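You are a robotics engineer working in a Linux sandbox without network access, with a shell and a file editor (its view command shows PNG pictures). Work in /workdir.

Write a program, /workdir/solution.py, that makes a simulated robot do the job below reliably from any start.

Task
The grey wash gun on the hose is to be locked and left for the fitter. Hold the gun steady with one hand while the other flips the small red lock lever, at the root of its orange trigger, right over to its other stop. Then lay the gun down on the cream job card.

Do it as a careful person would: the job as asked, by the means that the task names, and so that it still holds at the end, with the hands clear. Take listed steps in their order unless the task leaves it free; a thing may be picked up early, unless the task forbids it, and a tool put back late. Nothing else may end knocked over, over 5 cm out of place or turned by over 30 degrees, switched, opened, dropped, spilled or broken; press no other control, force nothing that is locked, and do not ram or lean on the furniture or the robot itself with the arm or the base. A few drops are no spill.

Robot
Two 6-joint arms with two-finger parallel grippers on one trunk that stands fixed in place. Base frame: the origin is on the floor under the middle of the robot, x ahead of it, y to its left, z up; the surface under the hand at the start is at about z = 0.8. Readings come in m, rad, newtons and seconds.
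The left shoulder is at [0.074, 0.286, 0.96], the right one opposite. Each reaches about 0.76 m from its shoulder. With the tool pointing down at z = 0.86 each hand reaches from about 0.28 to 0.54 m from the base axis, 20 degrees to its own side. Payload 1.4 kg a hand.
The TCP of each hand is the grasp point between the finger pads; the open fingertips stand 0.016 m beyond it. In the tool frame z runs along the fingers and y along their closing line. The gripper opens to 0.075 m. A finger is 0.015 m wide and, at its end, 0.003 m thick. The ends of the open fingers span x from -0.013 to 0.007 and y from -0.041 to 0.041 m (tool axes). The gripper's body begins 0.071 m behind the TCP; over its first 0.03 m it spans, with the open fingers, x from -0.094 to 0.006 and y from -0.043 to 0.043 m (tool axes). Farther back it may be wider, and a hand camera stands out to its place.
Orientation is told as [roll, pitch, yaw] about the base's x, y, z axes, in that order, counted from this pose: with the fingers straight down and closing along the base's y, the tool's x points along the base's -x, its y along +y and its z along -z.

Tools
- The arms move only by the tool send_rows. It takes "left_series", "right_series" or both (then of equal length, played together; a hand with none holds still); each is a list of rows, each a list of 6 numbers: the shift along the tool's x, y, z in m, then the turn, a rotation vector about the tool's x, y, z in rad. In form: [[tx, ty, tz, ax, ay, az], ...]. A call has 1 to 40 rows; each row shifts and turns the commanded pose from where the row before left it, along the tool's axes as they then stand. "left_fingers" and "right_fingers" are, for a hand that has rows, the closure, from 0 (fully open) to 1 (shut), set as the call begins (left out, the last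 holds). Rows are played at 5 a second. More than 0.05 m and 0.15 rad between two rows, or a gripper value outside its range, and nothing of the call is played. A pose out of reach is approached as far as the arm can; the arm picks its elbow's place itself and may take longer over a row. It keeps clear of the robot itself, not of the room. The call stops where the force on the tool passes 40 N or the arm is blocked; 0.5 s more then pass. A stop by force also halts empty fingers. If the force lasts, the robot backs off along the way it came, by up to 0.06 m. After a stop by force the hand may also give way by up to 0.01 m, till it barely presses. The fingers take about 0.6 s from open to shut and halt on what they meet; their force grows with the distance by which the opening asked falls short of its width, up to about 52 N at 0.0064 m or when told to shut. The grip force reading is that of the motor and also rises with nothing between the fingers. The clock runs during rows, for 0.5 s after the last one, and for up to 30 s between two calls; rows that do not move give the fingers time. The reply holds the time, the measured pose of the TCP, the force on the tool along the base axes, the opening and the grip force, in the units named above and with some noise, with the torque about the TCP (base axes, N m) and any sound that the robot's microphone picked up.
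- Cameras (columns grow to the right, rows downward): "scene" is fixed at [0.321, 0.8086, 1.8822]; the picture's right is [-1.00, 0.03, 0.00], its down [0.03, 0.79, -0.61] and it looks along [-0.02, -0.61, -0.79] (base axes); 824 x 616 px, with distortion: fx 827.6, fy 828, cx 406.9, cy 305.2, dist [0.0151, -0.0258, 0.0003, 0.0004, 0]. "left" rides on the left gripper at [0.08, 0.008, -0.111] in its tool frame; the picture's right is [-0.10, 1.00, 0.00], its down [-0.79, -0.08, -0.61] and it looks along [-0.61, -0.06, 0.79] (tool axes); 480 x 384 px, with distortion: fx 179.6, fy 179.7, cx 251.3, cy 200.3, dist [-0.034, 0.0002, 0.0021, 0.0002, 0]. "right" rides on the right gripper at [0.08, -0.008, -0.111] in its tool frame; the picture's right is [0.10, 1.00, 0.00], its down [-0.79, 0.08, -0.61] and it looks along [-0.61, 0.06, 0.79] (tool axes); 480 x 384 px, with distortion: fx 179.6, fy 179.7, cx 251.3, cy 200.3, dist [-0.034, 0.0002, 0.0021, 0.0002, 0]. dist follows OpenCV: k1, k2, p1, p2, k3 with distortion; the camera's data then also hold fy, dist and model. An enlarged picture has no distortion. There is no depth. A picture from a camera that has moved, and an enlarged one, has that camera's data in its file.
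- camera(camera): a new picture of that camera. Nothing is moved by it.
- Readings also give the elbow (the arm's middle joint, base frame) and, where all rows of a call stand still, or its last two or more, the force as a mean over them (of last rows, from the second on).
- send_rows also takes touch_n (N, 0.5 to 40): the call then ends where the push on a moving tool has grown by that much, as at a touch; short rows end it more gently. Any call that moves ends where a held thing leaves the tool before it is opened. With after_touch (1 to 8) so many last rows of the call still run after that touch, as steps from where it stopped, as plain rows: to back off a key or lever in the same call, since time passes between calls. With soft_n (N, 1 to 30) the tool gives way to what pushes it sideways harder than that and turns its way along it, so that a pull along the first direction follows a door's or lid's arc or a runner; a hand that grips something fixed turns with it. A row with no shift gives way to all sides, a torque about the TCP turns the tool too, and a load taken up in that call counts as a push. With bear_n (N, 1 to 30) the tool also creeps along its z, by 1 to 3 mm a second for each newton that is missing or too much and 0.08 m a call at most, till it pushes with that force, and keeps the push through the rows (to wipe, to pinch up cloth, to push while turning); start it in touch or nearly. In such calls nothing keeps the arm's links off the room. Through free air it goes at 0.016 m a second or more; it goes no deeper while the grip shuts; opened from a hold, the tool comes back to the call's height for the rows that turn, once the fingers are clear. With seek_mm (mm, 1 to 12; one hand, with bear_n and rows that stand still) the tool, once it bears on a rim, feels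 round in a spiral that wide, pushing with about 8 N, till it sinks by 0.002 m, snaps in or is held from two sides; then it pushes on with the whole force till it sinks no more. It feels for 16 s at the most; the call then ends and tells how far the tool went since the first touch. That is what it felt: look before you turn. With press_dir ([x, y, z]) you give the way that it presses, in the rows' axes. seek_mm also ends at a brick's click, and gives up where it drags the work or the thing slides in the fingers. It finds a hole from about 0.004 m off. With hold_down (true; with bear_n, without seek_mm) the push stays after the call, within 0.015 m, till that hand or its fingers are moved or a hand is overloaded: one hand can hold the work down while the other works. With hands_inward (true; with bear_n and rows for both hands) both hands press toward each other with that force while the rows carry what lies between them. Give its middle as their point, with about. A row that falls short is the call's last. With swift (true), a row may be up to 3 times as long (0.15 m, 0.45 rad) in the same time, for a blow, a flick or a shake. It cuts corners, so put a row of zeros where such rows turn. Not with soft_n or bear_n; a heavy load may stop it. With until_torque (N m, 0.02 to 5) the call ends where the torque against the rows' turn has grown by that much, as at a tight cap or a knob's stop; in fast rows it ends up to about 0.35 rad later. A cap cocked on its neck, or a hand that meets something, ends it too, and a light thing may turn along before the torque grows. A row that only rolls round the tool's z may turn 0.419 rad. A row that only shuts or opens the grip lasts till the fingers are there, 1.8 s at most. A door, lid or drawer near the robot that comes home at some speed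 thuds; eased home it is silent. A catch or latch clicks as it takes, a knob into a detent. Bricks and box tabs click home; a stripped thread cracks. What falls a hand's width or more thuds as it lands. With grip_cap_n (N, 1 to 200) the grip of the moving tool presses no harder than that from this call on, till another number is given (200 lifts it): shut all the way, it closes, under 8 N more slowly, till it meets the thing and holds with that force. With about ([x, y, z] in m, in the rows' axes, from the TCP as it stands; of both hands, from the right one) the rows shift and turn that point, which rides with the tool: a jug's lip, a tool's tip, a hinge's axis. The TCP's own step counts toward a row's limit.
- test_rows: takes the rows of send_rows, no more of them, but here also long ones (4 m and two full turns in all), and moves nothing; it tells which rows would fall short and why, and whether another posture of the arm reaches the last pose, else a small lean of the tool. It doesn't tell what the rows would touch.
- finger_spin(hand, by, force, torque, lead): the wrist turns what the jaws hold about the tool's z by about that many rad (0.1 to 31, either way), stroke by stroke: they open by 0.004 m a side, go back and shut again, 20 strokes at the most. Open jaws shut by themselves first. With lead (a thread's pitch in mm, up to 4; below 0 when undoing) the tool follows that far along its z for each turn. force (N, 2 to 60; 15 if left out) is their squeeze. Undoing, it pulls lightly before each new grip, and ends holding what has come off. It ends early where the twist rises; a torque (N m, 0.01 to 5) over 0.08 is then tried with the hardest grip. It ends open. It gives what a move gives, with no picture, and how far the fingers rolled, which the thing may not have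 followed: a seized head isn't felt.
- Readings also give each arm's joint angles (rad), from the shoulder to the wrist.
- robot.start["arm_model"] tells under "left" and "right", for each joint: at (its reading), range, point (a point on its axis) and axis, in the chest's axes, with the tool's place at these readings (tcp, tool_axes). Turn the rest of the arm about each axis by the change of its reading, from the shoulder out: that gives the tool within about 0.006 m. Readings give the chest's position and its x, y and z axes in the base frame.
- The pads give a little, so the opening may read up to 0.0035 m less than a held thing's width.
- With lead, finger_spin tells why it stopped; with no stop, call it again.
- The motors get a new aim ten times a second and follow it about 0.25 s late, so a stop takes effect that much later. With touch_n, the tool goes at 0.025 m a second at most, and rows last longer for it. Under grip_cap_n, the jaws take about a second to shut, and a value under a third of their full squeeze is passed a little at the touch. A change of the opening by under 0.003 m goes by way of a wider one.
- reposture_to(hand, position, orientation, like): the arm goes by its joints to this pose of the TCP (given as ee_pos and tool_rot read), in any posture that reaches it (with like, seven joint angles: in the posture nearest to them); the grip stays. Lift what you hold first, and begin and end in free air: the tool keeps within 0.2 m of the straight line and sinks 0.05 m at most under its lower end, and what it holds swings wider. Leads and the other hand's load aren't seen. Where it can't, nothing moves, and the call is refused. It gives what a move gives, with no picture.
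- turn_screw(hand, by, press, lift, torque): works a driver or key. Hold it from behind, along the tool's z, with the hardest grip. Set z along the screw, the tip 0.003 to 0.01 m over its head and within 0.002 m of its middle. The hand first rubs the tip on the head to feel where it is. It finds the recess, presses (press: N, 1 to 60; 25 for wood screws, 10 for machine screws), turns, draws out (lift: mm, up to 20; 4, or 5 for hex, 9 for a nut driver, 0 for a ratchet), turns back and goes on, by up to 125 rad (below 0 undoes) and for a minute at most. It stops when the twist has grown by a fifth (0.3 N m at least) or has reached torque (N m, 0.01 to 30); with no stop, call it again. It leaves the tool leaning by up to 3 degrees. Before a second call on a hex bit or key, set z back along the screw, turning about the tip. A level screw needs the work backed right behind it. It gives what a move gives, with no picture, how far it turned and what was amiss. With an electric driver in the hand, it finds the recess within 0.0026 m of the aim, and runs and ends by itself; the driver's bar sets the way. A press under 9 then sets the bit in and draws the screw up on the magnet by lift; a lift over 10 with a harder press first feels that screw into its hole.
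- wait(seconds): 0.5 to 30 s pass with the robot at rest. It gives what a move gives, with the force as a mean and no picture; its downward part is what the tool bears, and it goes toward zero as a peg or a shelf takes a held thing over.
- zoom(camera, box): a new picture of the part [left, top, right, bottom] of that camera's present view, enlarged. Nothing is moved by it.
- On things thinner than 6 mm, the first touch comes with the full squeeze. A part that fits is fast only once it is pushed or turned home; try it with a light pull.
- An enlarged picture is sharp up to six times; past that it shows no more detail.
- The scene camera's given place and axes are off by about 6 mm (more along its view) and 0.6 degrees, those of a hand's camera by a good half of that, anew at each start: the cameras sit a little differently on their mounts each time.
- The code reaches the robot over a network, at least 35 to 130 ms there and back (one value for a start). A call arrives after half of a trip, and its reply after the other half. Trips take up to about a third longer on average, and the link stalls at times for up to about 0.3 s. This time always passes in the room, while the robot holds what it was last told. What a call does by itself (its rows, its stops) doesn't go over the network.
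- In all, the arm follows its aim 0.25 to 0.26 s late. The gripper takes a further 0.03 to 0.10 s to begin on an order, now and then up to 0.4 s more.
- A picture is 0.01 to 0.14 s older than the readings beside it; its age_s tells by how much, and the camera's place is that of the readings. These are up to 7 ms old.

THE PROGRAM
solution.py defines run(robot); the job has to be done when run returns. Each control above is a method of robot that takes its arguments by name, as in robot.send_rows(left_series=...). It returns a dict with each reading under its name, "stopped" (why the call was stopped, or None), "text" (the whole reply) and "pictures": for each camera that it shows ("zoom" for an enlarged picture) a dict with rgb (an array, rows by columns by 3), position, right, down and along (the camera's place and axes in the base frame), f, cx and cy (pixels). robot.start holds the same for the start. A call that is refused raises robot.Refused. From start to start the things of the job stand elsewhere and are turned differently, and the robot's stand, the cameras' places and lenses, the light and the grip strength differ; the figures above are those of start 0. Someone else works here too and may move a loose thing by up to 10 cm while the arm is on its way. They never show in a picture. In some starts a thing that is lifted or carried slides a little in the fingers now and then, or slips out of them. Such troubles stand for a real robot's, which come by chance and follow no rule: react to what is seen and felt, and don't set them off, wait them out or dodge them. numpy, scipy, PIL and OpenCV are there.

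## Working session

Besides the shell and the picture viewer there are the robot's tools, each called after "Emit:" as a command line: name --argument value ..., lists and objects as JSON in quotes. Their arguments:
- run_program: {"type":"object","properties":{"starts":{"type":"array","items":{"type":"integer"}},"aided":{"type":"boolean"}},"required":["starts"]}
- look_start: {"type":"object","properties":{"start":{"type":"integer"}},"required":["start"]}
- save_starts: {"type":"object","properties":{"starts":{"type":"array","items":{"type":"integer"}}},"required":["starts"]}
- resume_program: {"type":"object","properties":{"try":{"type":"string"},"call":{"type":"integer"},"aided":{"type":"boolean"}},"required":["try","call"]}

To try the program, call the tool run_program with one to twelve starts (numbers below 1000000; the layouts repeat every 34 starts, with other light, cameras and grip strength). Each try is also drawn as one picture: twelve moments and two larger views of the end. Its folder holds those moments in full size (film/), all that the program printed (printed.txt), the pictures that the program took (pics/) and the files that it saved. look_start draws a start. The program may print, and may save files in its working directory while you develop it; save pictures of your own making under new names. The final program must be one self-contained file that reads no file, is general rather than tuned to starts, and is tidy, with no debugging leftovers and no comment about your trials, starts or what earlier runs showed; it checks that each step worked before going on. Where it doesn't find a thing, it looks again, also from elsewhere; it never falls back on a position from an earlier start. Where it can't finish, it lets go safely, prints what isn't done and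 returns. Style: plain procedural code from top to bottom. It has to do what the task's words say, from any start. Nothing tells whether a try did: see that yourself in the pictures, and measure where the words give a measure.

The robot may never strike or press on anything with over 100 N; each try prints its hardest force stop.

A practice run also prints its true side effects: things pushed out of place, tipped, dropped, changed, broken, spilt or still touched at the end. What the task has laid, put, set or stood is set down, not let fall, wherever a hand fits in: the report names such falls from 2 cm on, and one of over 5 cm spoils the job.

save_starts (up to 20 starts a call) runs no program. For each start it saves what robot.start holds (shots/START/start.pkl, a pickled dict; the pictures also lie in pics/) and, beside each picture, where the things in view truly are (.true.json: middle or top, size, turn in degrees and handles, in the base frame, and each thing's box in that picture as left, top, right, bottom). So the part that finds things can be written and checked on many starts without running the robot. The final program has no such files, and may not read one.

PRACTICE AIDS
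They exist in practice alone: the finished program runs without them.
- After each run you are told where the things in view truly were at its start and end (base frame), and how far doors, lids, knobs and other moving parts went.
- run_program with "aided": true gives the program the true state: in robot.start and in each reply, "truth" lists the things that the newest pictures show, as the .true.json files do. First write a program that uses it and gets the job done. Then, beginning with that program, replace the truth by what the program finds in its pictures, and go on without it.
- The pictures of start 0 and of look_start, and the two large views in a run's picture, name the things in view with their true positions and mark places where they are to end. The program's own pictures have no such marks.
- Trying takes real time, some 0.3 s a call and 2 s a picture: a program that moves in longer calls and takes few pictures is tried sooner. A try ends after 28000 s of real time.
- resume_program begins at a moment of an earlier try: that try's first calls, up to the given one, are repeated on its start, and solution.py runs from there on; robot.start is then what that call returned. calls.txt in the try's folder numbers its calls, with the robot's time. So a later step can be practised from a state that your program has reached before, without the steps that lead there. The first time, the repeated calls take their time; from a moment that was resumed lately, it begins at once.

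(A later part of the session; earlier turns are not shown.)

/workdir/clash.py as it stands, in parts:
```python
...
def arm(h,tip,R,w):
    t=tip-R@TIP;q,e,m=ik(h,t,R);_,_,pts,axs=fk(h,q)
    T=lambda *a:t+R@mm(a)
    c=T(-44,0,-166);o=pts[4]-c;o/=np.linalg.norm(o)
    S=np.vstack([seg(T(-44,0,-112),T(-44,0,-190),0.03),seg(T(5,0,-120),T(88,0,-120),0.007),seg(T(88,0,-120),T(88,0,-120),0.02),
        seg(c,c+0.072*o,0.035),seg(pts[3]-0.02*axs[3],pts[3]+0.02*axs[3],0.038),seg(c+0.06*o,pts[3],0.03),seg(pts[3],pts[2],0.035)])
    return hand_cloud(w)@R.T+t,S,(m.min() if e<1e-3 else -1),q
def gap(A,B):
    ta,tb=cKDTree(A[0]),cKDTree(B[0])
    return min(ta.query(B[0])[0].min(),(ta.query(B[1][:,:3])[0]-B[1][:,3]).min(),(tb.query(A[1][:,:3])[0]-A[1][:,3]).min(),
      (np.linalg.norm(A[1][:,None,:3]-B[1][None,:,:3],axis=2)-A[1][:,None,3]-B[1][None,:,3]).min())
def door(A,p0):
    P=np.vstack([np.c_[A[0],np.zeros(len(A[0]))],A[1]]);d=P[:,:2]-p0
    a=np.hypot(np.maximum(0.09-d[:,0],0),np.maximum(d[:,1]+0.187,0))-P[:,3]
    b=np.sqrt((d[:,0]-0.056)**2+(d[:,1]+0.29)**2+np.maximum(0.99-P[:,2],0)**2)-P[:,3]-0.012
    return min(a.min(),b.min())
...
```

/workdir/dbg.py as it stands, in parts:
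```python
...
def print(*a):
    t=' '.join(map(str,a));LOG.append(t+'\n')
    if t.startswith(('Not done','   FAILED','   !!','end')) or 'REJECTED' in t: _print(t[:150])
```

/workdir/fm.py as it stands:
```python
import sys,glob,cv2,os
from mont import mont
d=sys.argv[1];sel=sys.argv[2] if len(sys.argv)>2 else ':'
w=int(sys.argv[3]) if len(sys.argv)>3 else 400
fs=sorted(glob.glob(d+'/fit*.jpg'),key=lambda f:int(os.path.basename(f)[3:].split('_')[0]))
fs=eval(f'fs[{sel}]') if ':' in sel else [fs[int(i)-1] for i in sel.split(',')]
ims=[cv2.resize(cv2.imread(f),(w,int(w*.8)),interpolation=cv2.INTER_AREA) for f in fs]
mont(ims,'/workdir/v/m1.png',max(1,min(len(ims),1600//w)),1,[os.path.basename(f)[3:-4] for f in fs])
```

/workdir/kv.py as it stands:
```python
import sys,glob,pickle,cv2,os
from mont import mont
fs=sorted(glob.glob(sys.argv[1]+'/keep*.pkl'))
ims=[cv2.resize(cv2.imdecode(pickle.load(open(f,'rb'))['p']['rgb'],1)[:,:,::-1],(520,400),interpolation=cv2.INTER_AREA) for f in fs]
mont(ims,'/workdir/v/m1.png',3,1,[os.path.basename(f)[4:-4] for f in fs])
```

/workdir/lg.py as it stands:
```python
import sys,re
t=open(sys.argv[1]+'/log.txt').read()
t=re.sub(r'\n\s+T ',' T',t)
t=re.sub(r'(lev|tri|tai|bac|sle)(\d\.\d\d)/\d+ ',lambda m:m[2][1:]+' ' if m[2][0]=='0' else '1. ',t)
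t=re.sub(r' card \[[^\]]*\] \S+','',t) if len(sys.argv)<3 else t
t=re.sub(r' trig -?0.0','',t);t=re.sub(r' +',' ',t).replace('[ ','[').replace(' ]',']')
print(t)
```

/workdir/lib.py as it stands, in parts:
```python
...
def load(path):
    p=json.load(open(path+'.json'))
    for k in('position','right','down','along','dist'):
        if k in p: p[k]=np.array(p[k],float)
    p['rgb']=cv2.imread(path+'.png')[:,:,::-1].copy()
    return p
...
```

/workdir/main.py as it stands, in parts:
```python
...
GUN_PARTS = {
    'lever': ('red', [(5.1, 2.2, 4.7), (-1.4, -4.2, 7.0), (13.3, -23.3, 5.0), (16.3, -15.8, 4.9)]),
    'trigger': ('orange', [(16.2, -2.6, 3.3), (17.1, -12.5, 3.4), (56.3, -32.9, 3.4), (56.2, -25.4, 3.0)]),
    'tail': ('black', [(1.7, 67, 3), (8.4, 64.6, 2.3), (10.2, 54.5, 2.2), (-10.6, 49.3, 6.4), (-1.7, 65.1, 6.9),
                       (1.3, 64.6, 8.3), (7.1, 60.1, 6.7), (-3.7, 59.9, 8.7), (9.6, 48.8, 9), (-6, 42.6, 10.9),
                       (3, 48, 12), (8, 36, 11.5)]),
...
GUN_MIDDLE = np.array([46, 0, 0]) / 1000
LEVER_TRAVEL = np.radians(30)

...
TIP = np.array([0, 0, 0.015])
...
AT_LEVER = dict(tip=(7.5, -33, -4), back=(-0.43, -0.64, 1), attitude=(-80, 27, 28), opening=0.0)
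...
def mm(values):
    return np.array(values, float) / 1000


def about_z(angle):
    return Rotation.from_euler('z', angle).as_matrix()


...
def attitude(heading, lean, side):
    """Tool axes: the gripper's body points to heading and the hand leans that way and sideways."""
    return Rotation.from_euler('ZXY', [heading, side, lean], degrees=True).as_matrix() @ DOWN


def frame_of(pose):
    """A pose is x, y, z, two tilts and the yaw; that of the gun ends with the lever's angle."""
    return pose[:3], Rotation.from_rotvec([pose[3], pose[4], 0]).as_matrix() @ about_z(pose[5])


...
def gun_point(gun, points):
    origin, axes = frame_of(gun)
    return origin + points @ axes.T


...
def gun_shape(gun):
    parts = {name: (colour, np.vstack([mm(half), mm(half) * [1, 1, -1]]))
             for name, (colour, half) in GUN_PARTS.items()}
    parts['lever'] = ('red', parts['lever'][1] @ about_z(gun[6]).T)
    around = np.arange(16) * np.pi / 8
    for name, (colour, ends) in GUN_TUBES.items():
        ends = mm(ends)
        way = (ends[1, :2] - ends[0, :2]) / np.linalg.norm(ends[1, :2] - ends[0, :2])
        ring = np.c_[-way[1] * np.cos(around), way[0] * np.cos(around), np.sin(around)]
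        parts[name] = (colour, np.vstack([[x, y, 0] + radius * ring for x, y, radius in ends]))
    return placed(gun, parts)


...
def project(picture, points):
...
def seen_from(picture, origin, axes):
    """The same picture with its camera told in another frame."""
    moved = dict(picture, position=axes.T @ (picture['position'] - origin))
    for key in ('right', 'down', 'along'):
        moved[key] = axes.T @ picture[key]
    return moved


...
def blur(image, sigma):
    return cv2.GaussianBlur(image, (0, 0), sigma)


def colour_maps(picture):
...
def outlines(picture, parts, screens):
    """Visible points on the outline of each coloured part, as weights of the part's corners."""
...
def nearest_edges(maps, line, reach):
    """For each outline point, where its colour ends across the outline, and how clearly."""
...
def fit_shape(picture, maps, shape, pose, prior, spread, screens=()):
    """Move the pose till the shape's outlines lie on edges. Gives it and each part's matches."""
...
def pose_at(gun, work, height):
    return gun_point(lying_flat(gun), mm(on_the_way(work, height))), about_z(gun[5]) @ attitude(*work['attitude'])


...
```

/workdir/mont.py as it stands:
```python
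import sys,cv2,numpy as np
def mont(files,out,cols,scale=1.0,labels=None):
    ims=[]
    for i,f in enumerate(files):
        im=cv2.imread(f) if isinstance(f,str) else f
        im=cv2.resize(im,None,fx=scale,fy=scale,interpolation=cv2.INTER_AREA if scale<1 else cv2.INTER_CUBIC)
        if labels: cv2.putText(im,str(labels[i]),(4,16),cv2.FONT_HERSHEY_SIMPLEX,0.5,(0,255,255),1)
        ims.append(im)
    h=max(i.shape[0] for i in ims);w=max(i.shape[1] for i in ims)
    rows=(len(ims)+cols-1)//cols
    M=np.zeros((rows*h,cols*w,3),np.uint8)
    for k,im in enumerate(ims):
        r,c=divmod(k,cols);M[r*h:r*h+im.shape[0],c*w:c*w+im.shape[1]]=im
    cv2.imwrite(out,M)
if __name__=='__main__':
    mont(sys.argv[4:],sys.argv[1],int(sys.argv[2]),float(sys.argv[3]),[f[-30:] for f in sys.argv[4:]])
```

```bash
cd /workdir; for s in 0 14; do python3 lg.py runs/011_start$s | grep -E "card|set_fingers|width|FAILED|scene" | cut -c1-170; done; cat > t.py <<'EOF'
from clash import *
for p0 in((0.399,-0.069),(0.399,-0.169)):
  for y in(-0.07,-0.11):
    for yaw in(-15,0,10,20,30):
        g=np.r_[0.345,y,0.812,0,0,np.radians(yaw),0]
        L=arm('left',gun_point(g,mm((49,20.3,-8))),about_z(g[5])@attitude(-10,-25,0),0.048)
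        R=about_z(g[5])@attitude(-80,27,28)
        A=arm('right',gun_point(g,mm((13.5,-17,-4))),R,0);B=arm('right',*pose_at(g,AT_LEVER,60),0)
        print(p0,y,yaw,f"Lj {L[2]:.2f} gap {gap(L,A)*1000:.0f} {gap(L,B)*1000:.0f} door {door(A,p0)*1000:.0f} {door(B,p0)*1000:.0f} Rj {A[2]:.2f} {B[2]:.2f}")
EOF
OMP_NUM_THREADS=1 python3 t.py; python3 kv.py runs/011_start1
```

```text
 look1 scene [378.7 -160.4 812.1] [-0.1 0.1 0.4 -0.] .95 .93 .55 .58 .38 T[399. -169. 812.] ax [0.01, 0.01] lock 0.0 yaw -0 foot 0.798
0.0 > find_card
 card 0.85 [366.2 298.8] T [399. -169. 812.] ax [0.01, 0.01] lock 0.0 yaw -0 foot 0.798
 look2 scene [378.5 -162.9 809.8] [0. 0. 1. 0.] .56 .93 .00 .00 .00 T[399. -169. 812.] ax [0.01, 0.01] lock 0.0 yaw -0 foot 0.798
17.2 > set_fingers right
 width 0.0473
29.6 > set_fingers right
 width 0.0573
52.7 > set_fingers left
 width 0.0488
 card 0.84 [366.2 298.8] T [322. 182. 838.] ax [0.03, 0.03] lock 30.0 yaw -2 foot 0.819
 card 0.74 [63.8 118.8] T [322. 182. 838.] ax [0.03, 0.03] lock 30.0 yaw -2 foot 0.819
94.6 > set_fingers left
 width 0.0582
 look35 scene [320.2 291.3 807.5] [0.1 -0.6 -3. 30.] .13 .80 .48 .46 .94 T[337. 290. 812.] ax [0.0, 0.0] lock 30.0 yaw -3 foot 0.799
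 look1 scene [389.1 -77. 813.] [-1.6 -0. 0.3 -0.] .95 .84 .48 .42 .76 T[399. -69. 812.] ax [0.01, 0.01] lock 0.0 yaw -0 foot 0.798
0.0 > find_card
 card 0.84 [466.3 331.3] T [399. -69. 812.] ax [0.01, 0.01] lock 0.0 yaw -0 foot 0.798
 look2 scene [389.3 -76.6 813.4] [-1.5 -0. 0.2 -0.] .92 .84 .47 .41 .76 T[399. -69. 812.] ax [0.01, 0.01] lock 0.0 yaw -0 foot 0.798
18.2 > set_fingers left
 width 0.047
 card 0.79 [466.3 331.3] T [410. 206. 833.] ax [0.08, -0.01] lock 30.0 yaw -4 foot 0.808
 card 0.70 [63.8 131.2] T [410. 206. 833.] ax [0.08, -0.01] lock 30.0 yaw -4 foot 0.808
73.5 > set_fingers left
 width 0.0568
 look27 scene [434.8 341.2 813.4] [-0.6 0. -17.7 30.] .18 .77 .49 .42 .75 T[439. 348. 812.] ax [0.0, 0.0] lock 30.0 yaw -18 foot 0.799
(0.399, -0.069) -0.07 -15 Lj 1.01 gap 11 51 door 131 162 Rj 0.04 0.15
(0.399, -0.069) -0.07 0 Lj 0.96 gap 11 51 door 94 96 Rj 0.36 0.46
(0.399, -0.069) -0.07 10 Lj 0.90 gap 11 51 door 66 59 Rj 0.56 0.63
(0.399, -0.069) -0.07 20 Lj 0.83 gap 11 51 door 43 29 Rj 0.77 0.83
(0.399, -0.069) -0.07 30 Lj 0.75 gap 11 47 door 31 -9 Rj 0.91 0.86
(0.399, -0.069) -0.11 -15 Lj 0.90 gap 11 51 door 122 131 Rj 0.18 0.26
(0.399, -0.069) -0.11 0 Lj 0.84 gap 11 51 door 77 67 Rj 0.50 0.49
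(0.399, -0.069) -0.11 10 Lj 0.78 gap 11 51 door 48 27 Rj 0.64 0.67
(0.399, -0.069) -0.11 20 Lj 0.71 gap 11 51 door 19 -7 Rj 0.79 0.86
(0.399, -0.069) -0.11 30 Lj 0.62 gap 11 44 door -6 -12 Rj 0.88 0.75
(0.399, -0.169) -0.07 -15 Lj 1.01 gap 11 51 door 188 196 Rj 0.04 0.15
(0.399, -0.169) -0.07 0 Lj 0.96 gap 11 51 door 160 134 Rj 0.36 0.46
(0.399, -0.169) -0.07 10 Lj 0.90 gap 11 51 door 140 94 Rj 0.56 0.63
(0.399, -0.169) -0.07 20 Lj 0.83 gap 11 51 door 128 63 Rj 0.77 0.83
(0.399, -0.169) -0.07 30 Lj 0.75 gap 11 47 door 122 49 Rj 0.91 0.86
(0.399, -0.169) -0.11 -15 Lj 0.90 gap 11 51 door 161 174 Rj 0.18 0.26
(0.399, -0.169) -0.11 0 Lj 0.84 gap 11 51 door 121 111 Rj 0.50 0.49
(0.399, -0.169) -0.11 10 Lj 0.78 gap 11 51 door 98 70 Rj 0.64 0.67
(0.399, -0.169) -0.11 20 Lj 0.71 gap 11 51 door 83 33 Rj 0.79 0.86
(0.399, -0.169) -0.11 30 Lj 0.62 gap 11 44 door 80 6 Rj 0.88 0.75
```

View /workdir/v/m1.png

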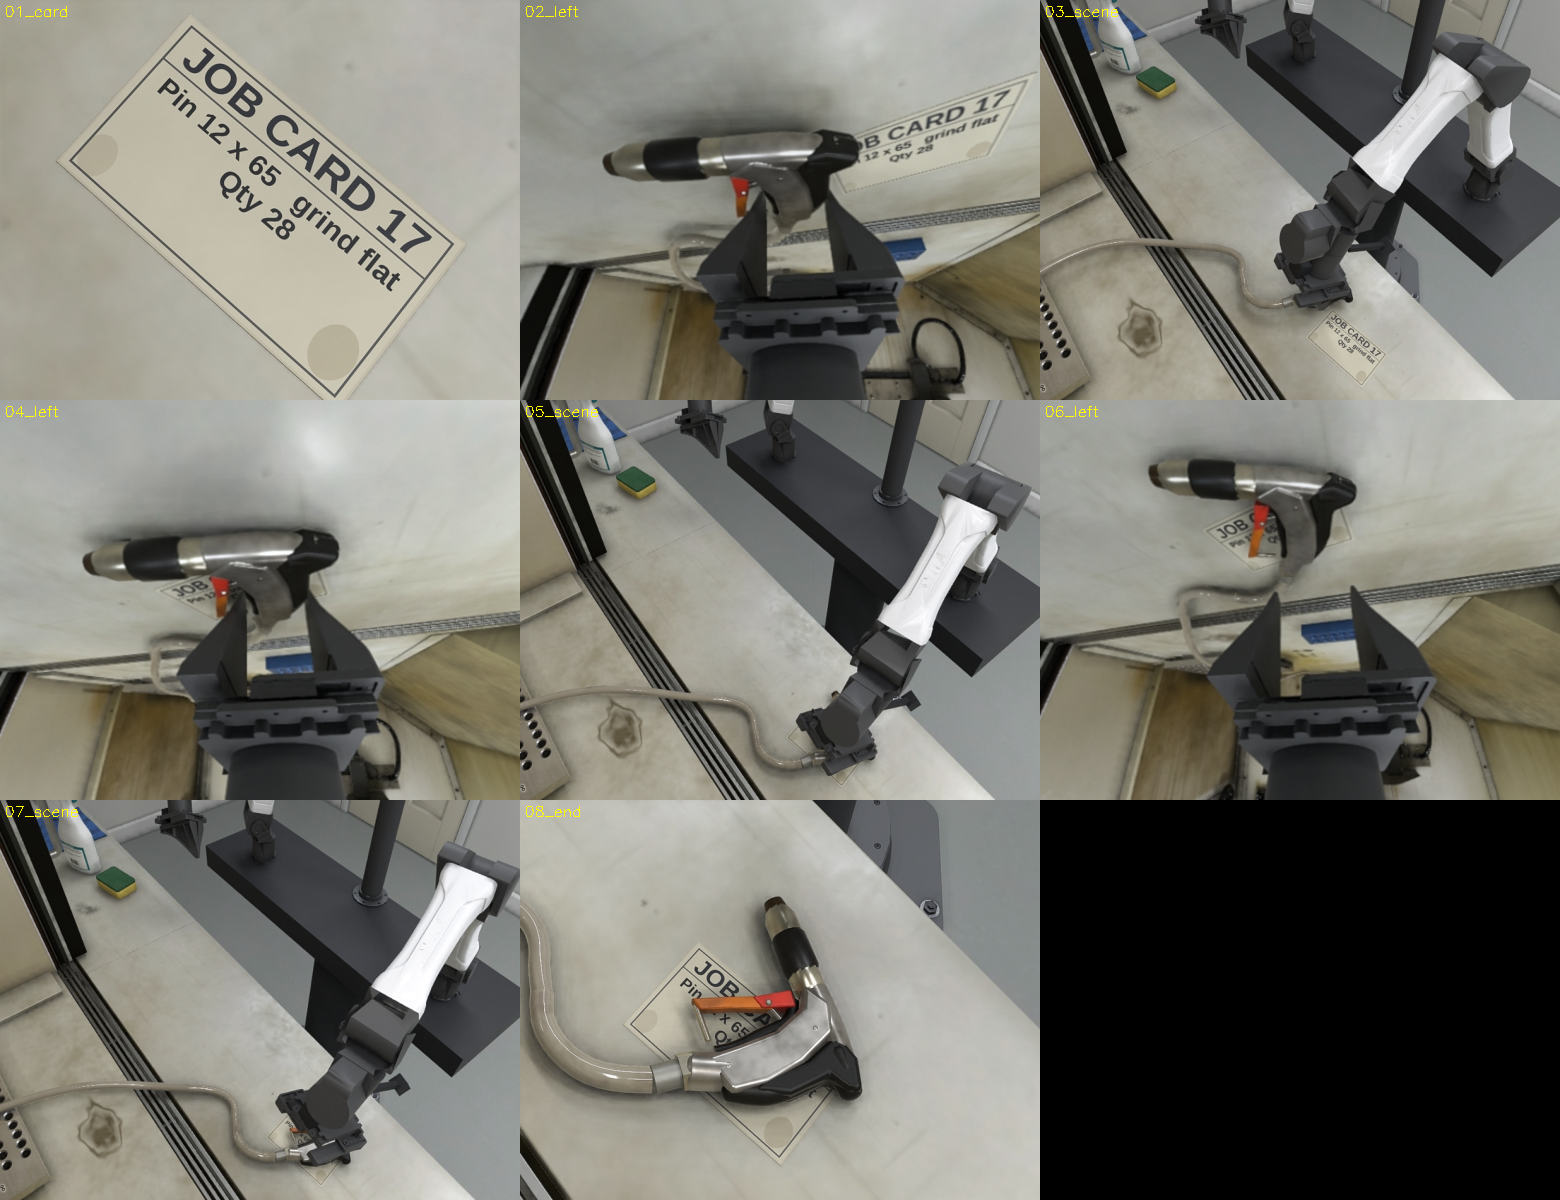

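```bash
cd /workdir; cat > t.py <<'EOF'
import pickle,cv2,numpy as np,main as M,glob,time
np.set_printoptions(precision=1,suppress=True,linewidth=190)
def ld(f):
    d=pickle.load(open(f,'rb'));p=d['p'];p['rgb']=cv2.imdecode(p['rgb'],1);return d,p
def marks(p,mid,half,level=0.8,res=0.0005):
    a=np.arange(-half,half,res)
    pts=np.stack(np.broadcast_arrays(mid[0]+a[:,None],mid[1]+a[None,:],level),-1)
    px=M.project(p,pts).astype(np.float32)
    g=cv2.remap(M.blur(p['rgb'].astype(np.float32).mean(2),0.6),px[...,0],px[...,1],cv2.INTER_LINEAR)
    g=np.clip(g*200/np.percentile(g,80),0,255).astype(np.uint8)
    k,d=cv2.SIFT_create(contrastThreshold=0.02).detectAndCompute(g,None)
    return np.array([q.pt[::-1] for q in k])*res-half+mid,d,g
for run in sorted(glob.glob('runs/011*')):
    fs=sorted(glob.glob(run+'/keep*.pkl'))
    d,p=ld(fs[0]);c=d['card'];T0={t['name']:t for t in d['truth']}['job card']
    P,D,g=marks(p,c,0.08)
    loc=(P-c)@M.about_z(np.radians(T0['yaw']))[:2,:2];k=(np.abs(loc)<[0.062,0.037]).all(1);P,D=P[k]-c,D[k]
    print(run,len(P))
    for f in fs[1:]:
        d,p=ld(f);T={t['name']:t for t in d['truth']};t=time.time()
        if 'left' in f:
            g=d['gun']
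            if g is None: continue
            o,A=M.frame_of(np.r_[g[:2],d['flat'][2:5],0]);Q,E,im=marks(M.seen_from(p,o,A),np.array([0.04,0.06]),0.16,-0.012)
            tr=np.subtract(T['job card']['centre'],T['trigger lock']['pivot'])[:2]
        else:
            Q,E,im=marks(p,c,0.16);tr=c+np.subtract(T['job card']['centre'],T0['centre'])[:2] if 'job card' in T else c*0
        m=[a for a,b in cv2.BFMatcher().knnMatch(D,E,k=2) if a.distance<0.8*b.distance]
        if len(m)<3: print('  ',f[-12:],'few');continue
        X,inl=cv2.estimateAffinePartial2D(P[[a.queryIdx for a in m]]*1000,Q[[a.trainIdx for a in m]]*1000,ransacReprojThreshold=2)
        print('  ',f[-12:],len(m),inl.sum(),'scale %.2f'%np.hypot(*X[0,:2]),X[:,2]-tr*1000,'%.1fs'%(time.time()-t))
EOF
OMP_NUM_THREADS=1 python3 t.py
```

```text
runs/011_start0 319
   p02_left.pkl 65 55 scale 1.06 [7.3 1.2] 2.2s
   03_scene.pkl 54 38 scale 1.00 [ 0.5 -0.6] 2.0s
   p04_left.pkl 6 2 scale 0.98 [-31.1 -64.2] 0.4s
   05_scene.pkl few
   07_scene.pkl 6 2 scale 12.24 [-606.1  131.3] 0.1s
   ep08_end.pkl 19 9 scale 1.00 [-0.   0.4] 0.1s
runs/011_start1 310
   p02_left.pkl 68 48 scale 0.98 [ 1.1 -1. ] 0.2s
   03_scene.pkl 87 63 scale 1.00 [ 0.  -0.6] 0.2s
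   p04_left.pkl 27 4 scale 0.07 [-22.8 -31.3] 0.2s
   05_scene.pkl 4 2 scale 11.93 [-269.2  160.1] 0.2s
   07_scene.pkl 7 3 scale 0.69 [  4.1 -68.3] 0.1s
   ep08_end.pkl 71 40 scale 1.00 [ 0.2 -0.1] 0.1s
runs/011_start14 307
   p02_left.pkl 54 39 scale 1.02 [1.2 1.4] 0.1s
   03_scene.pkl 97 69 scale 1.00 [-0.  -0.5] 0.1s
   p04_left.pkl 5 3 scale 0.04 [ 9.1 68.2] 0.1s
   05_scene.pkl 13 7 scale 1.00 [-0.  -0.5] 0.1s
   07_scene.pkl 16 8 scale 0.99 [ 0.8 -1.1] 0.2s
   ep08_end.pkl 93 66 scale 1.00 [ 0.1 -0.4] 0.1s
runs/011_start15 308
```

```bash
cd /workdir; cat > t.py <<'EOF'
from clash import *
p0=(0.399,-0.069)
g=np.r_[0.345,-0.08,0.812,0,0,0,0]
def parts(A,B):
    ta,tb=cKDTree(A[0]),cKDTree(B[0])
    d,i=ta.query(B[0]);k=d.argmin()
    x=ta.query(B[1][:,:3])[0]-B[1][:,3];y=tb.query(A[1][:,:3])[0]-A[1][:,3]
    z=np.linalg.norm(A[1][:,None,:3]-B[1][None,:,:3],axis=2)-A[1][:,None,3]-B[1][None,:,3]
    return f"hh {d[k]*1000:.0f}@{((B[0][k]-g[:3])*1000).round()} Lh-Rs {x.min()*1000:.0f}#{x.argmin()//8} Rh-Ls {y.min()*1000:.0f}#{y.argmin()//8} ss {z.min()*1000:.0f}"
for lh in(-10,-5):
  L=arm('left',gun_point(g,mm((49,20.3,-8))),attitude(lh,-25,0),0.048)
  for a in((-80,27,28),(-80,32,28),(-80,27,33),(-85,32,25),(-72,27,33),(-80,35,30),(-72,22,36)):
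    R=attitude(*a);A=arm('right',gun_point(g,mm((13.5,-17,-4))),R,0)
    B=arm('right',gun_point(g,mm((7.5,-33,-4)))-R[:,2]/-R[2,2]*0.064,R,0)
    cam=(R@(mm((80,-8,-111))-TIP)+mm((8,-24,-6)))*1000
    print(lh,a,parts(L,A),f"door {door(A,p0)*1000:.0f} {door(B,p0)*1000:.0f} j {A[2]:.2f} low {(A[0][:,2].min()-.8)*1000:.0f}",cam.round(),(R[:,2]/R[2,2]).round(2))
print(parts(L,arm('right',gun_point(g,mm((0,-44,60))),attitude(-80,27,28),0)))
EOF
OMP_NUM_THREADS=1 python3 t.py; python3 - <<'EOF'
import cv2
from mont import mont
import glob
print(sorted(glob.glob('/workdir/runs/011_start14/film/*')))
EOF
python3 fm.py runs/011_start1 26,28,30,32 400
```

```text
-10 (-80, 27, 28) hh 11@[  8. -34.  43.] Lh-Rs 59#2 Rh-Ls 54#0 ss 39 door 89 86 j 0.39 low 6 [-70. -23. 121.] [-0.42 -0.66  1.  ]
-10 (-80, 32, 28) hh 15@[  9. -37.  42.] Lh-Rs 59#2 Rh-Ls 61#0 ss 44 door 76 64 j 0.43 low 2 [-68. -36. 122.] [-0.4  -0.79  1.  ]
-10 (-80, 27, 33) hh 12@[  4. -34.  42.] Lh-Rs 64#2 Rh-Ls 57#0 ss 40 door 101 100 j 0.39 low 6 [-81. -25. 114.] [-0.53 -0.71  1.  ]
-10 (-85, 32, 25) hh 14@[ 10. -37.  42.] Lh-Rs 56#2 Rh-Ls 61#0 ss 33 door 84 75 j 0.32 low 3 [-62. -29. 126.] [-0.4  -0.73  1.  ]
-10 (-72, 27, 33) hh 13@[  6. -36.  42.] Lh-Rs 64#2 Rh-Ls 56#0 ss 50 door 77 67 j 0.53 low 6 [-80. -38. 114.] [-0.43 -0.78  1.  ]
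-10 (-80, 35, 30) hh 17@[  8. -40.  41.] Lh-Rs 62#2 Rh-Ls 65#0 ss 52 door 74 58 j 0.46 low -4 [-71. -45. 119.] [-0.43 -0.9   1.  ]
-10 (-72, 22, 36) hh 11@[  2. -33.  45.] Lh-Rs 66#1 Rh-Ls 53#0 ss 36 door 98 99 j 0.46 low 6 [-89. -27. 108.] [-0.54 -0.7   1.  ]
-5 (-80, 27, 28) hh 8@[  8. -35.  45.] Lh-Rs 59#1 Rh-Ls 53#0 ss 34 door 89 86 j 0.39 low 6 [-70. -23. 121.] [-0.42 -0.66  1.  ]
-5 (-80, 32, 28) hh 12@[  9. -37.  42.] Lh-Rs 61#2 Rh-Ls 60#0 ss 42 door 76 64 j 0.43 low 2 [-68. -36. 122.] [-0.4  -0.79  1.  ]
-5 (-80, 27, 33) hh 11@[  4. -35.  44.] Lh-Rs 64#1 Rh-Ls 56#0 ss 32 door 101 100 j 0.39 low 6 [-81. -25. 114.] [-0.53 -0.71  1.  ]
-5 (-85, 32, 25) hh 11@[ 10. -37.  42.] Lh-Rs 58#2 Rh-Ls 60#0 ss 31 door 84 75 j 0.32 low 3 [-62. -29. 126.] [-0.4  -0.73  1.  ]
-5 (-72, 27, 33) hh 11@[  6. -36.  44.] Lh-Rs 65#1 Rh-Ls 55#0 ss 41 door 77 67 j 0.53 low 6 [-80. -38. 114.] [-0.43 -0.78  1.  ]
-5 (-80, 35, 30) hh 14@[  8. -40.  41.] Lh-Rs 63#2 Rh-Ls 64#0 ss 50 door 74 58 j 0.46 low -4 [-71. -45. 119.] [-0.43 -0.9   1.  ]
-5 (-72, 22, 36) hh 11@[  2. -33.  45.] Lh-Rs 65#0 Rh-Ls 52#0 ss 27 door 98 99 j 0.46 low 6 [-89. -27. 108.] [-0.54 -0.7   1.  ]
hh 14@[ -2. -39.  62.] Lh-Rs 113#0 Rh-Ls 48#3 ss 43
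['/workdir/runs/011_start14/film/00_0s.png', '/workdir/runs/011_start14/film/01_1s.png', '/workdir/runs/011_start14/film/02_5s.png', '/workdir/runs/011_start14/film/03_17s.png', '/workdir/runs/011_start14/film/04_29s.png', '/workdir/runs/011_start14/film/05_42s.png', '/workdir/runs/011_start14/film/06_50s.png', '/workdir/runs/011_start14/film/07_64s.png', '/workdir/runs/011_start14/film/08_65s.png', '/workdir/runs/011_start14/film/09_72s.png', '/workdir/runs/011_start14/film/10_77s.png', '/workdir/runs/011_start14/film/11_82s.png']
```

View /workdir/v/m1.png

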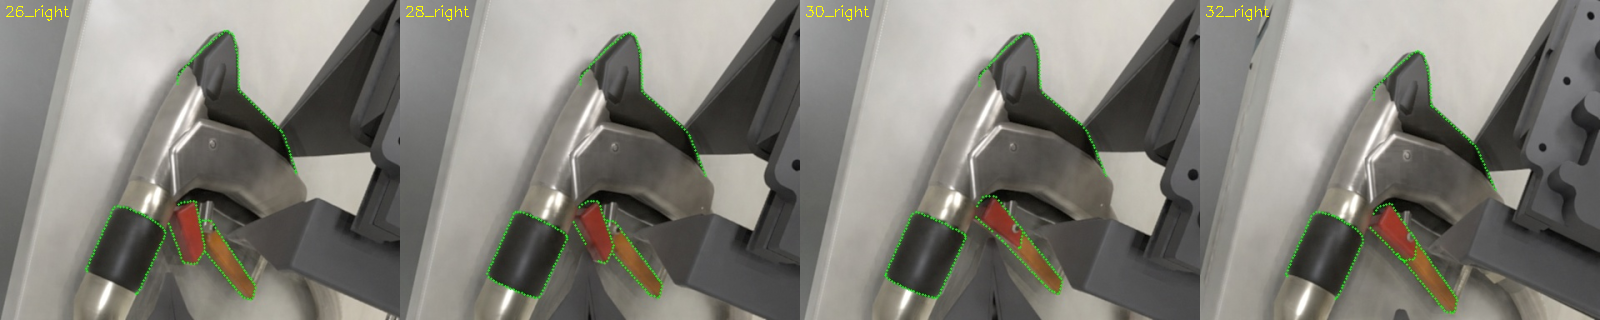

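```bash
cd /workdir; python3 - <<'EOF'
s=open('main.py').read()
s=s.replace("parts['lever'] = ('red', parts['lever'][1] @ about_z(gun[6]).T)","parts['lever'] = ('red', (parts['lever'][1] - LEVER_PIVOT) @ about_z(gun[6]).T + LEVER_PIVOT)")
s=s.replace("LEVER_TRAVEL = np.radians(30)","LEVER_PIVOT = np.array([0, 0, 0]) / 1000\nLEVER_TRAVEL = np.radians(30)")
open('main.py','w').write(s)
EOF
cat > bal.py <<'EOF'
import pickle,cv2,numpy as np,main as M,glob,sys
np.set_printoptions(precision=1,suppress=True,linewidth=190)
data=[]
for f in sorted(glob.glob('runs/01[01]*/fit*.pkl')):
    d=pickle.load(open(f,'rb'))
    T={t['name']:t for t in d['truth']}
    if not d['ok'] or 'trigger lock' not in T: continue
    a=T['trigger lock']['now']
    flip=d['name']=='right' and 'left' in d['holding']
    if not(flip or (d['name']=='scene' and (a>0 or 'fit01' in f)) or (d['name']=='left' and np.random.rand()<0.25)): continue
    p=d['p'];p['rgb']=cv2.imdecode(p['rgb'],1)
    data.append(dict(p=p,maps=M.colour_maps(p),x=np.r_[d['x'][:6],np.radians(a)],scr=d['screens'],name=d['name'],a=a,f=f))
print(len(data))
def setp(v):
    M.GUN_PARTS['lever']=('red',v[:12].reshape(4,3));M.LEVER_PIVOT=np.r_[v[12:14],0]/1000
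    M.GUN_PARTS['trigger']=('orange',v[14:].reshape(4,3))
v0=np.r_[np.ravel(M.GUN_PARTS['lever'][1]),M.LEVER_PIVOT[:2]*1000,np.ravel(M.GUN_PARTS['trigger'][1])];v=v0.copy()
for it,reach in enumerate((10,8,6,4,4)):
    setp(v);H=np.eye(len(v))/1.0**2;b=(v-v0)/1.0**2;tot=[]
    for d in data:
        if it in(2,4): d['x']=M.fit_shape(d['p'],d['maps'],M.gun_shape,d['x'],d['x'],np.r_[[0.02]*3,0.03,0.03,0.1,1e-4],d['scr'])[0]
        L=[l for l in M.outlines(d['p'],M.gun_shape(d['x']),d['scr']) if l['name'] in('lever','trigger')]
        if not L: continue
        E,C=map(np.concatenate,zip(*[M.nearest_edges(d['maps'],l,reach) for l in L]));N=np.vstack([l['normal'] for l in L])
        R=[]
        for n in np.vstack([np.zeros(len(v)),0.01*np.eye(len(v))]):
            setp(v+n);P=M.gun_shape(d['x'])
            R.append(((M.project(d['p'],np.vstack([l['mix']@P[l['name']][1] for l in L]))-E)*N).sum(1))
        setp(v);r=R[0];J=(np.array(R[1:])-r).T/0.01
        w=C/(1+(3*r/reach)**2)/16*(0.3 if d['name']=='scene' else 1);H+=J.T@(w[:,None]*J);b+=J.T@(w*r);tot.append((C*(np.abs(r)<2.5)).mean())
    v=v-np.linalg.solve(H,b);print(reach,np.mean(tot).round(3),v)
setp(v)
for d in data:
    x,m=M.fit_shape(d['p'],d['maps'],M.gun_shape,d['x'],d['x'],np.r_[[0.02]*3,0.03,0.03,0.1,0.3],d['scr'])
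    print(d['f'][5:],d['name'],d['a'],'%.1f'%np.degrees(x[6]),'%.2f'%m.get('lever',np.zeros(1)).mean(),(x[:3]-d['x'][:3])*1000)
EOF
OMP_NUM_THREADS=1 python3 bal.py
```

```text
61
10 0.787 [  5.6   2.2   4.4  -1.1  -4.3   7.   13.4 -23.2   4.9  16.2 -16.    4.6   1.   -0.8  16.4  -2.9   3.4  17.4 -12.6   3.5  56.2 -32.8   3.5  55.8 -25.7   3.4]
8 0.816 [  5.8   2.1   4.3  -1.2  -4.4   7.   13.3 -23.3   4.9  16.3 -16.1   4.6   1.3  -0.9  16.3  -2.9   3.4  17.4 -12.7   3.5  56.2 -32.8   3.5  55.7 -25.7   3.5]
6 0.827 [  5.8   2.1   4.3  -1.3  -4.5   6.9  13.2 -23.3   4.9  16.3 -16.1   4.6   1.3  -1.   16.2  -2.9   3.5  17.3 -12.8   3.4  56.1 -32.8   3.5  55.6 -25.7   3.5]
4 0.833 [  5.7   2.    4.5  -1.3  -4.6   6.8  13.2 -23.3   4.9  16.3 -16.2   4.7   1.2  -1.2  16.2  -2.9   3.5  17.3 -12.8   3.3  56.1 -32.8   3.5  55.6 -25.8   3.5]
4 0.83 [  5.6   2.    4.6  -1.4  -4.6   6.7  13.2 -23.4   4.9  16.3 -16.2   4.6   1.1  -1.3  16.1  -2.9   3.5  17.2 -12.8   3.3  56.  -32.8   3.5  55.6 -25.8   3.5]
010_start18/fit01.pkl scene 0.0 -0.7 0.76 [ 0.   0.  -0.1]
010_start18/fit15.pkl left 0.0 0.4 0.88 [-0. -0. -0.]
010_start18/fit19.pkl left 0.0 0.6 0.65 [-0. -0. -0.]
010_start18/fit22.pkl right 0.0 0.2 0.97 [-0. -0.  0.]
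010_start18/fit23.pkl right 0.0 0.2 1.00 [-0.  0. -0.]
010_start18/fit24.pkl right 0.0 0.2 0.97 [-0.  0.  0.]
010_start18/fit25.pkl right 0.0 -0.0 0.92 [ 0.  0. -0.]
010_start18/fit26.pkl right 0.8 0.5 0.89 [ 0.  -0.   0.1]
010_start18/fit27.pkl right 12.8 12.4 0.68 [-0.   0.   0.1]
010_start18/fit28.pkl right 30.0 30.4 0.79 [-0. -0.  0.]
010_start18/fit29.pkl right 30.0 30.7 0.80 [ 0.   0.  -0.1]
010_start18/fit30.pkl right 30.0 29.2 0.75 [ 0.   0.1 -0.1]
010_start18/fit31.pkl left 30.0 28.9 0.52 [-0.  0.  0.]
010_start18/fit32.pkl left 30.0 29.3 0.56 [0.  0.1 0. ]
010_start18/fit35.pkl scene 30.0 28.7 0.40 [-0.2  0.1 -0.3]
011_start0/fit01.pkl scene 0.0 -0.6 0.90 [ 0.1 -0.6 -0.7]
011_start0/fit12.pkl left 0.0 -1.1 0.96 [0.1 0.  0. ]
011_start0/fit21.pkl right 0.0 1.1 0.91 [-0.1  0.  -0.1]
011_start0/fit22.pkl right 0.0 0.3 0.97 [ 0.   0.  -0.1]
011_start0/fit23.pkl right 0.0 -0.0 0.94 [ 0.  0. -0.]
011_start0/fit24.pkl right 0.0 -0.1 0.93 [ 0.  0. -0.]
011_start0/fit25.pkl right 0.0 0.2 0.82 [ 0.  0. -0.]
011_start0/fit26.pkl right 10.2 10.0 0.77 [-0. -0.  0.]
011_start0/fit27.pkl right 25.2 25.8 0.63 [-0.  0.  0.]
011_start0/fit28.pkl right 30.0 29.9 0.74 [-0.  0.  0.]
011_start0/fit29.pkl right 30.0 30.4 0.72 [ 0. -0. -0.]
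011_start0/fit30.pkl right 30.0 29.5 0.76 [ 0.1  0.1 -0.1]
011_start0/fit34.pkl left 30.0 29.0 0.64 [ 0.   0.1 -0. ]
011_start0/fit35.pkl scene 30.0 29.7 0.68 [0.  0.3 0.5]
011_start1/fit01.pkl scene 0.0 0.1 0.89 [1.4 3.5 4. ]
011_start1/fit17.pkl left 0.0 0.3 0.65 [ 0. -0. -0.]
011_start1/fit23.pkl right 0.0 1.2 0.82 [ 0.   0.  -0.1]
011_start1/fit24.pkl right 0.0 0.2 0.93 [ 0. -0. -0.]
011_start1/fit25.pkl right 0.0 0.0 0.95 [ 0.  0. -0.]
011_start1/fit26.pkl right 0.0 0.1 0.92 [ 0.  0. -0.]
011_start1/fit27.pkl right 0.9 1.1 0.81 [ 0.  0. -0.]
011_start1/fit28.pkl right 8.8 8.8 0.74 [-0.  0.  0.]
011_start1/fit29.pkl right 27.3 27.4 0.57 [-0. -0.  0.]
011_start1/fit30.pkl right 30.0 30.2 0.64 [-0. -0.  0.]
011_start1/fit31.pkl right 30.0 30.2 0.70 [-0.  0.  0.]
011_start1/fit32.pkl right 30.0 29.6 0.77 [ 0.1  0.1 -0.1]
011_start1/fit34.pkl left 30.0 29.1 0.62 [0. 0. 0.]
011_start1/fit37.pkl scene 30.0 29.7 0.66 [-0.   0.  -0.1]
011_start14/fit01.pkl scene 0.0 0.1 0.90 [0.1 0.2 0.2]
011_start14/fit03.pkl left 0.0 -0.3 0.82 [-0.  0.  0.]
011_start14/fit08.pkl left 0.0 0.1 0.65 [ 0. -0. -0.]
011_start14/fit11.pkl left 0.0 0.4 0.65 [-0. -0. -0.]
011_start14/fit12.pkl left 0.0 0.2 0.71 [-0. -0.  0.]
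011_start14/fit13.pkl right 0.0 0.5 1.00 [-0.  0. -0.]
011_start14/fit14.pkl right 0.0 0.2 0.97 [-0.  0. -0.]
011_start14/fit15.pkl right 0.0 -0.1 0.99 [ 0.   0.  -0.1]
011_start14/fit16.pkl right 0.0 -0.1 0.98 [ 0.  0. -0.]
011_start14/fit17.pkl right 0.0 -0.4 0.97 [-0.  -0.   0.1]
011_start14/fit18.pkl right 2.6 2.1 0.91 [0. 0. 0.]
011_start14/fit19.pkl right 19.2 17.5 0.84 [-0.   0.   0.2]
011_start14/fit20.pkl right 30.0 29.5 0.58 [-0.   0.   0.1]
011_start14/fit21.pkl right 30.0 29.4 0.63 [-0.  -0.   0.1]
011_start14/fit22.pkl right 30.0 29.7 0.78 [ 0.   0.  -0.1]
011_start14/fit26.pkl left 30.0 29.1 0.62 [ 0.  0. -0.]
011_start14/fit27.pkl scene 30.0 29.5 0.71 [-0.6 -0.3 -1.4]
011_start15/fit01.pkl scene 0.0 -0.9 0.79 [0.1 0.  0. ]
```

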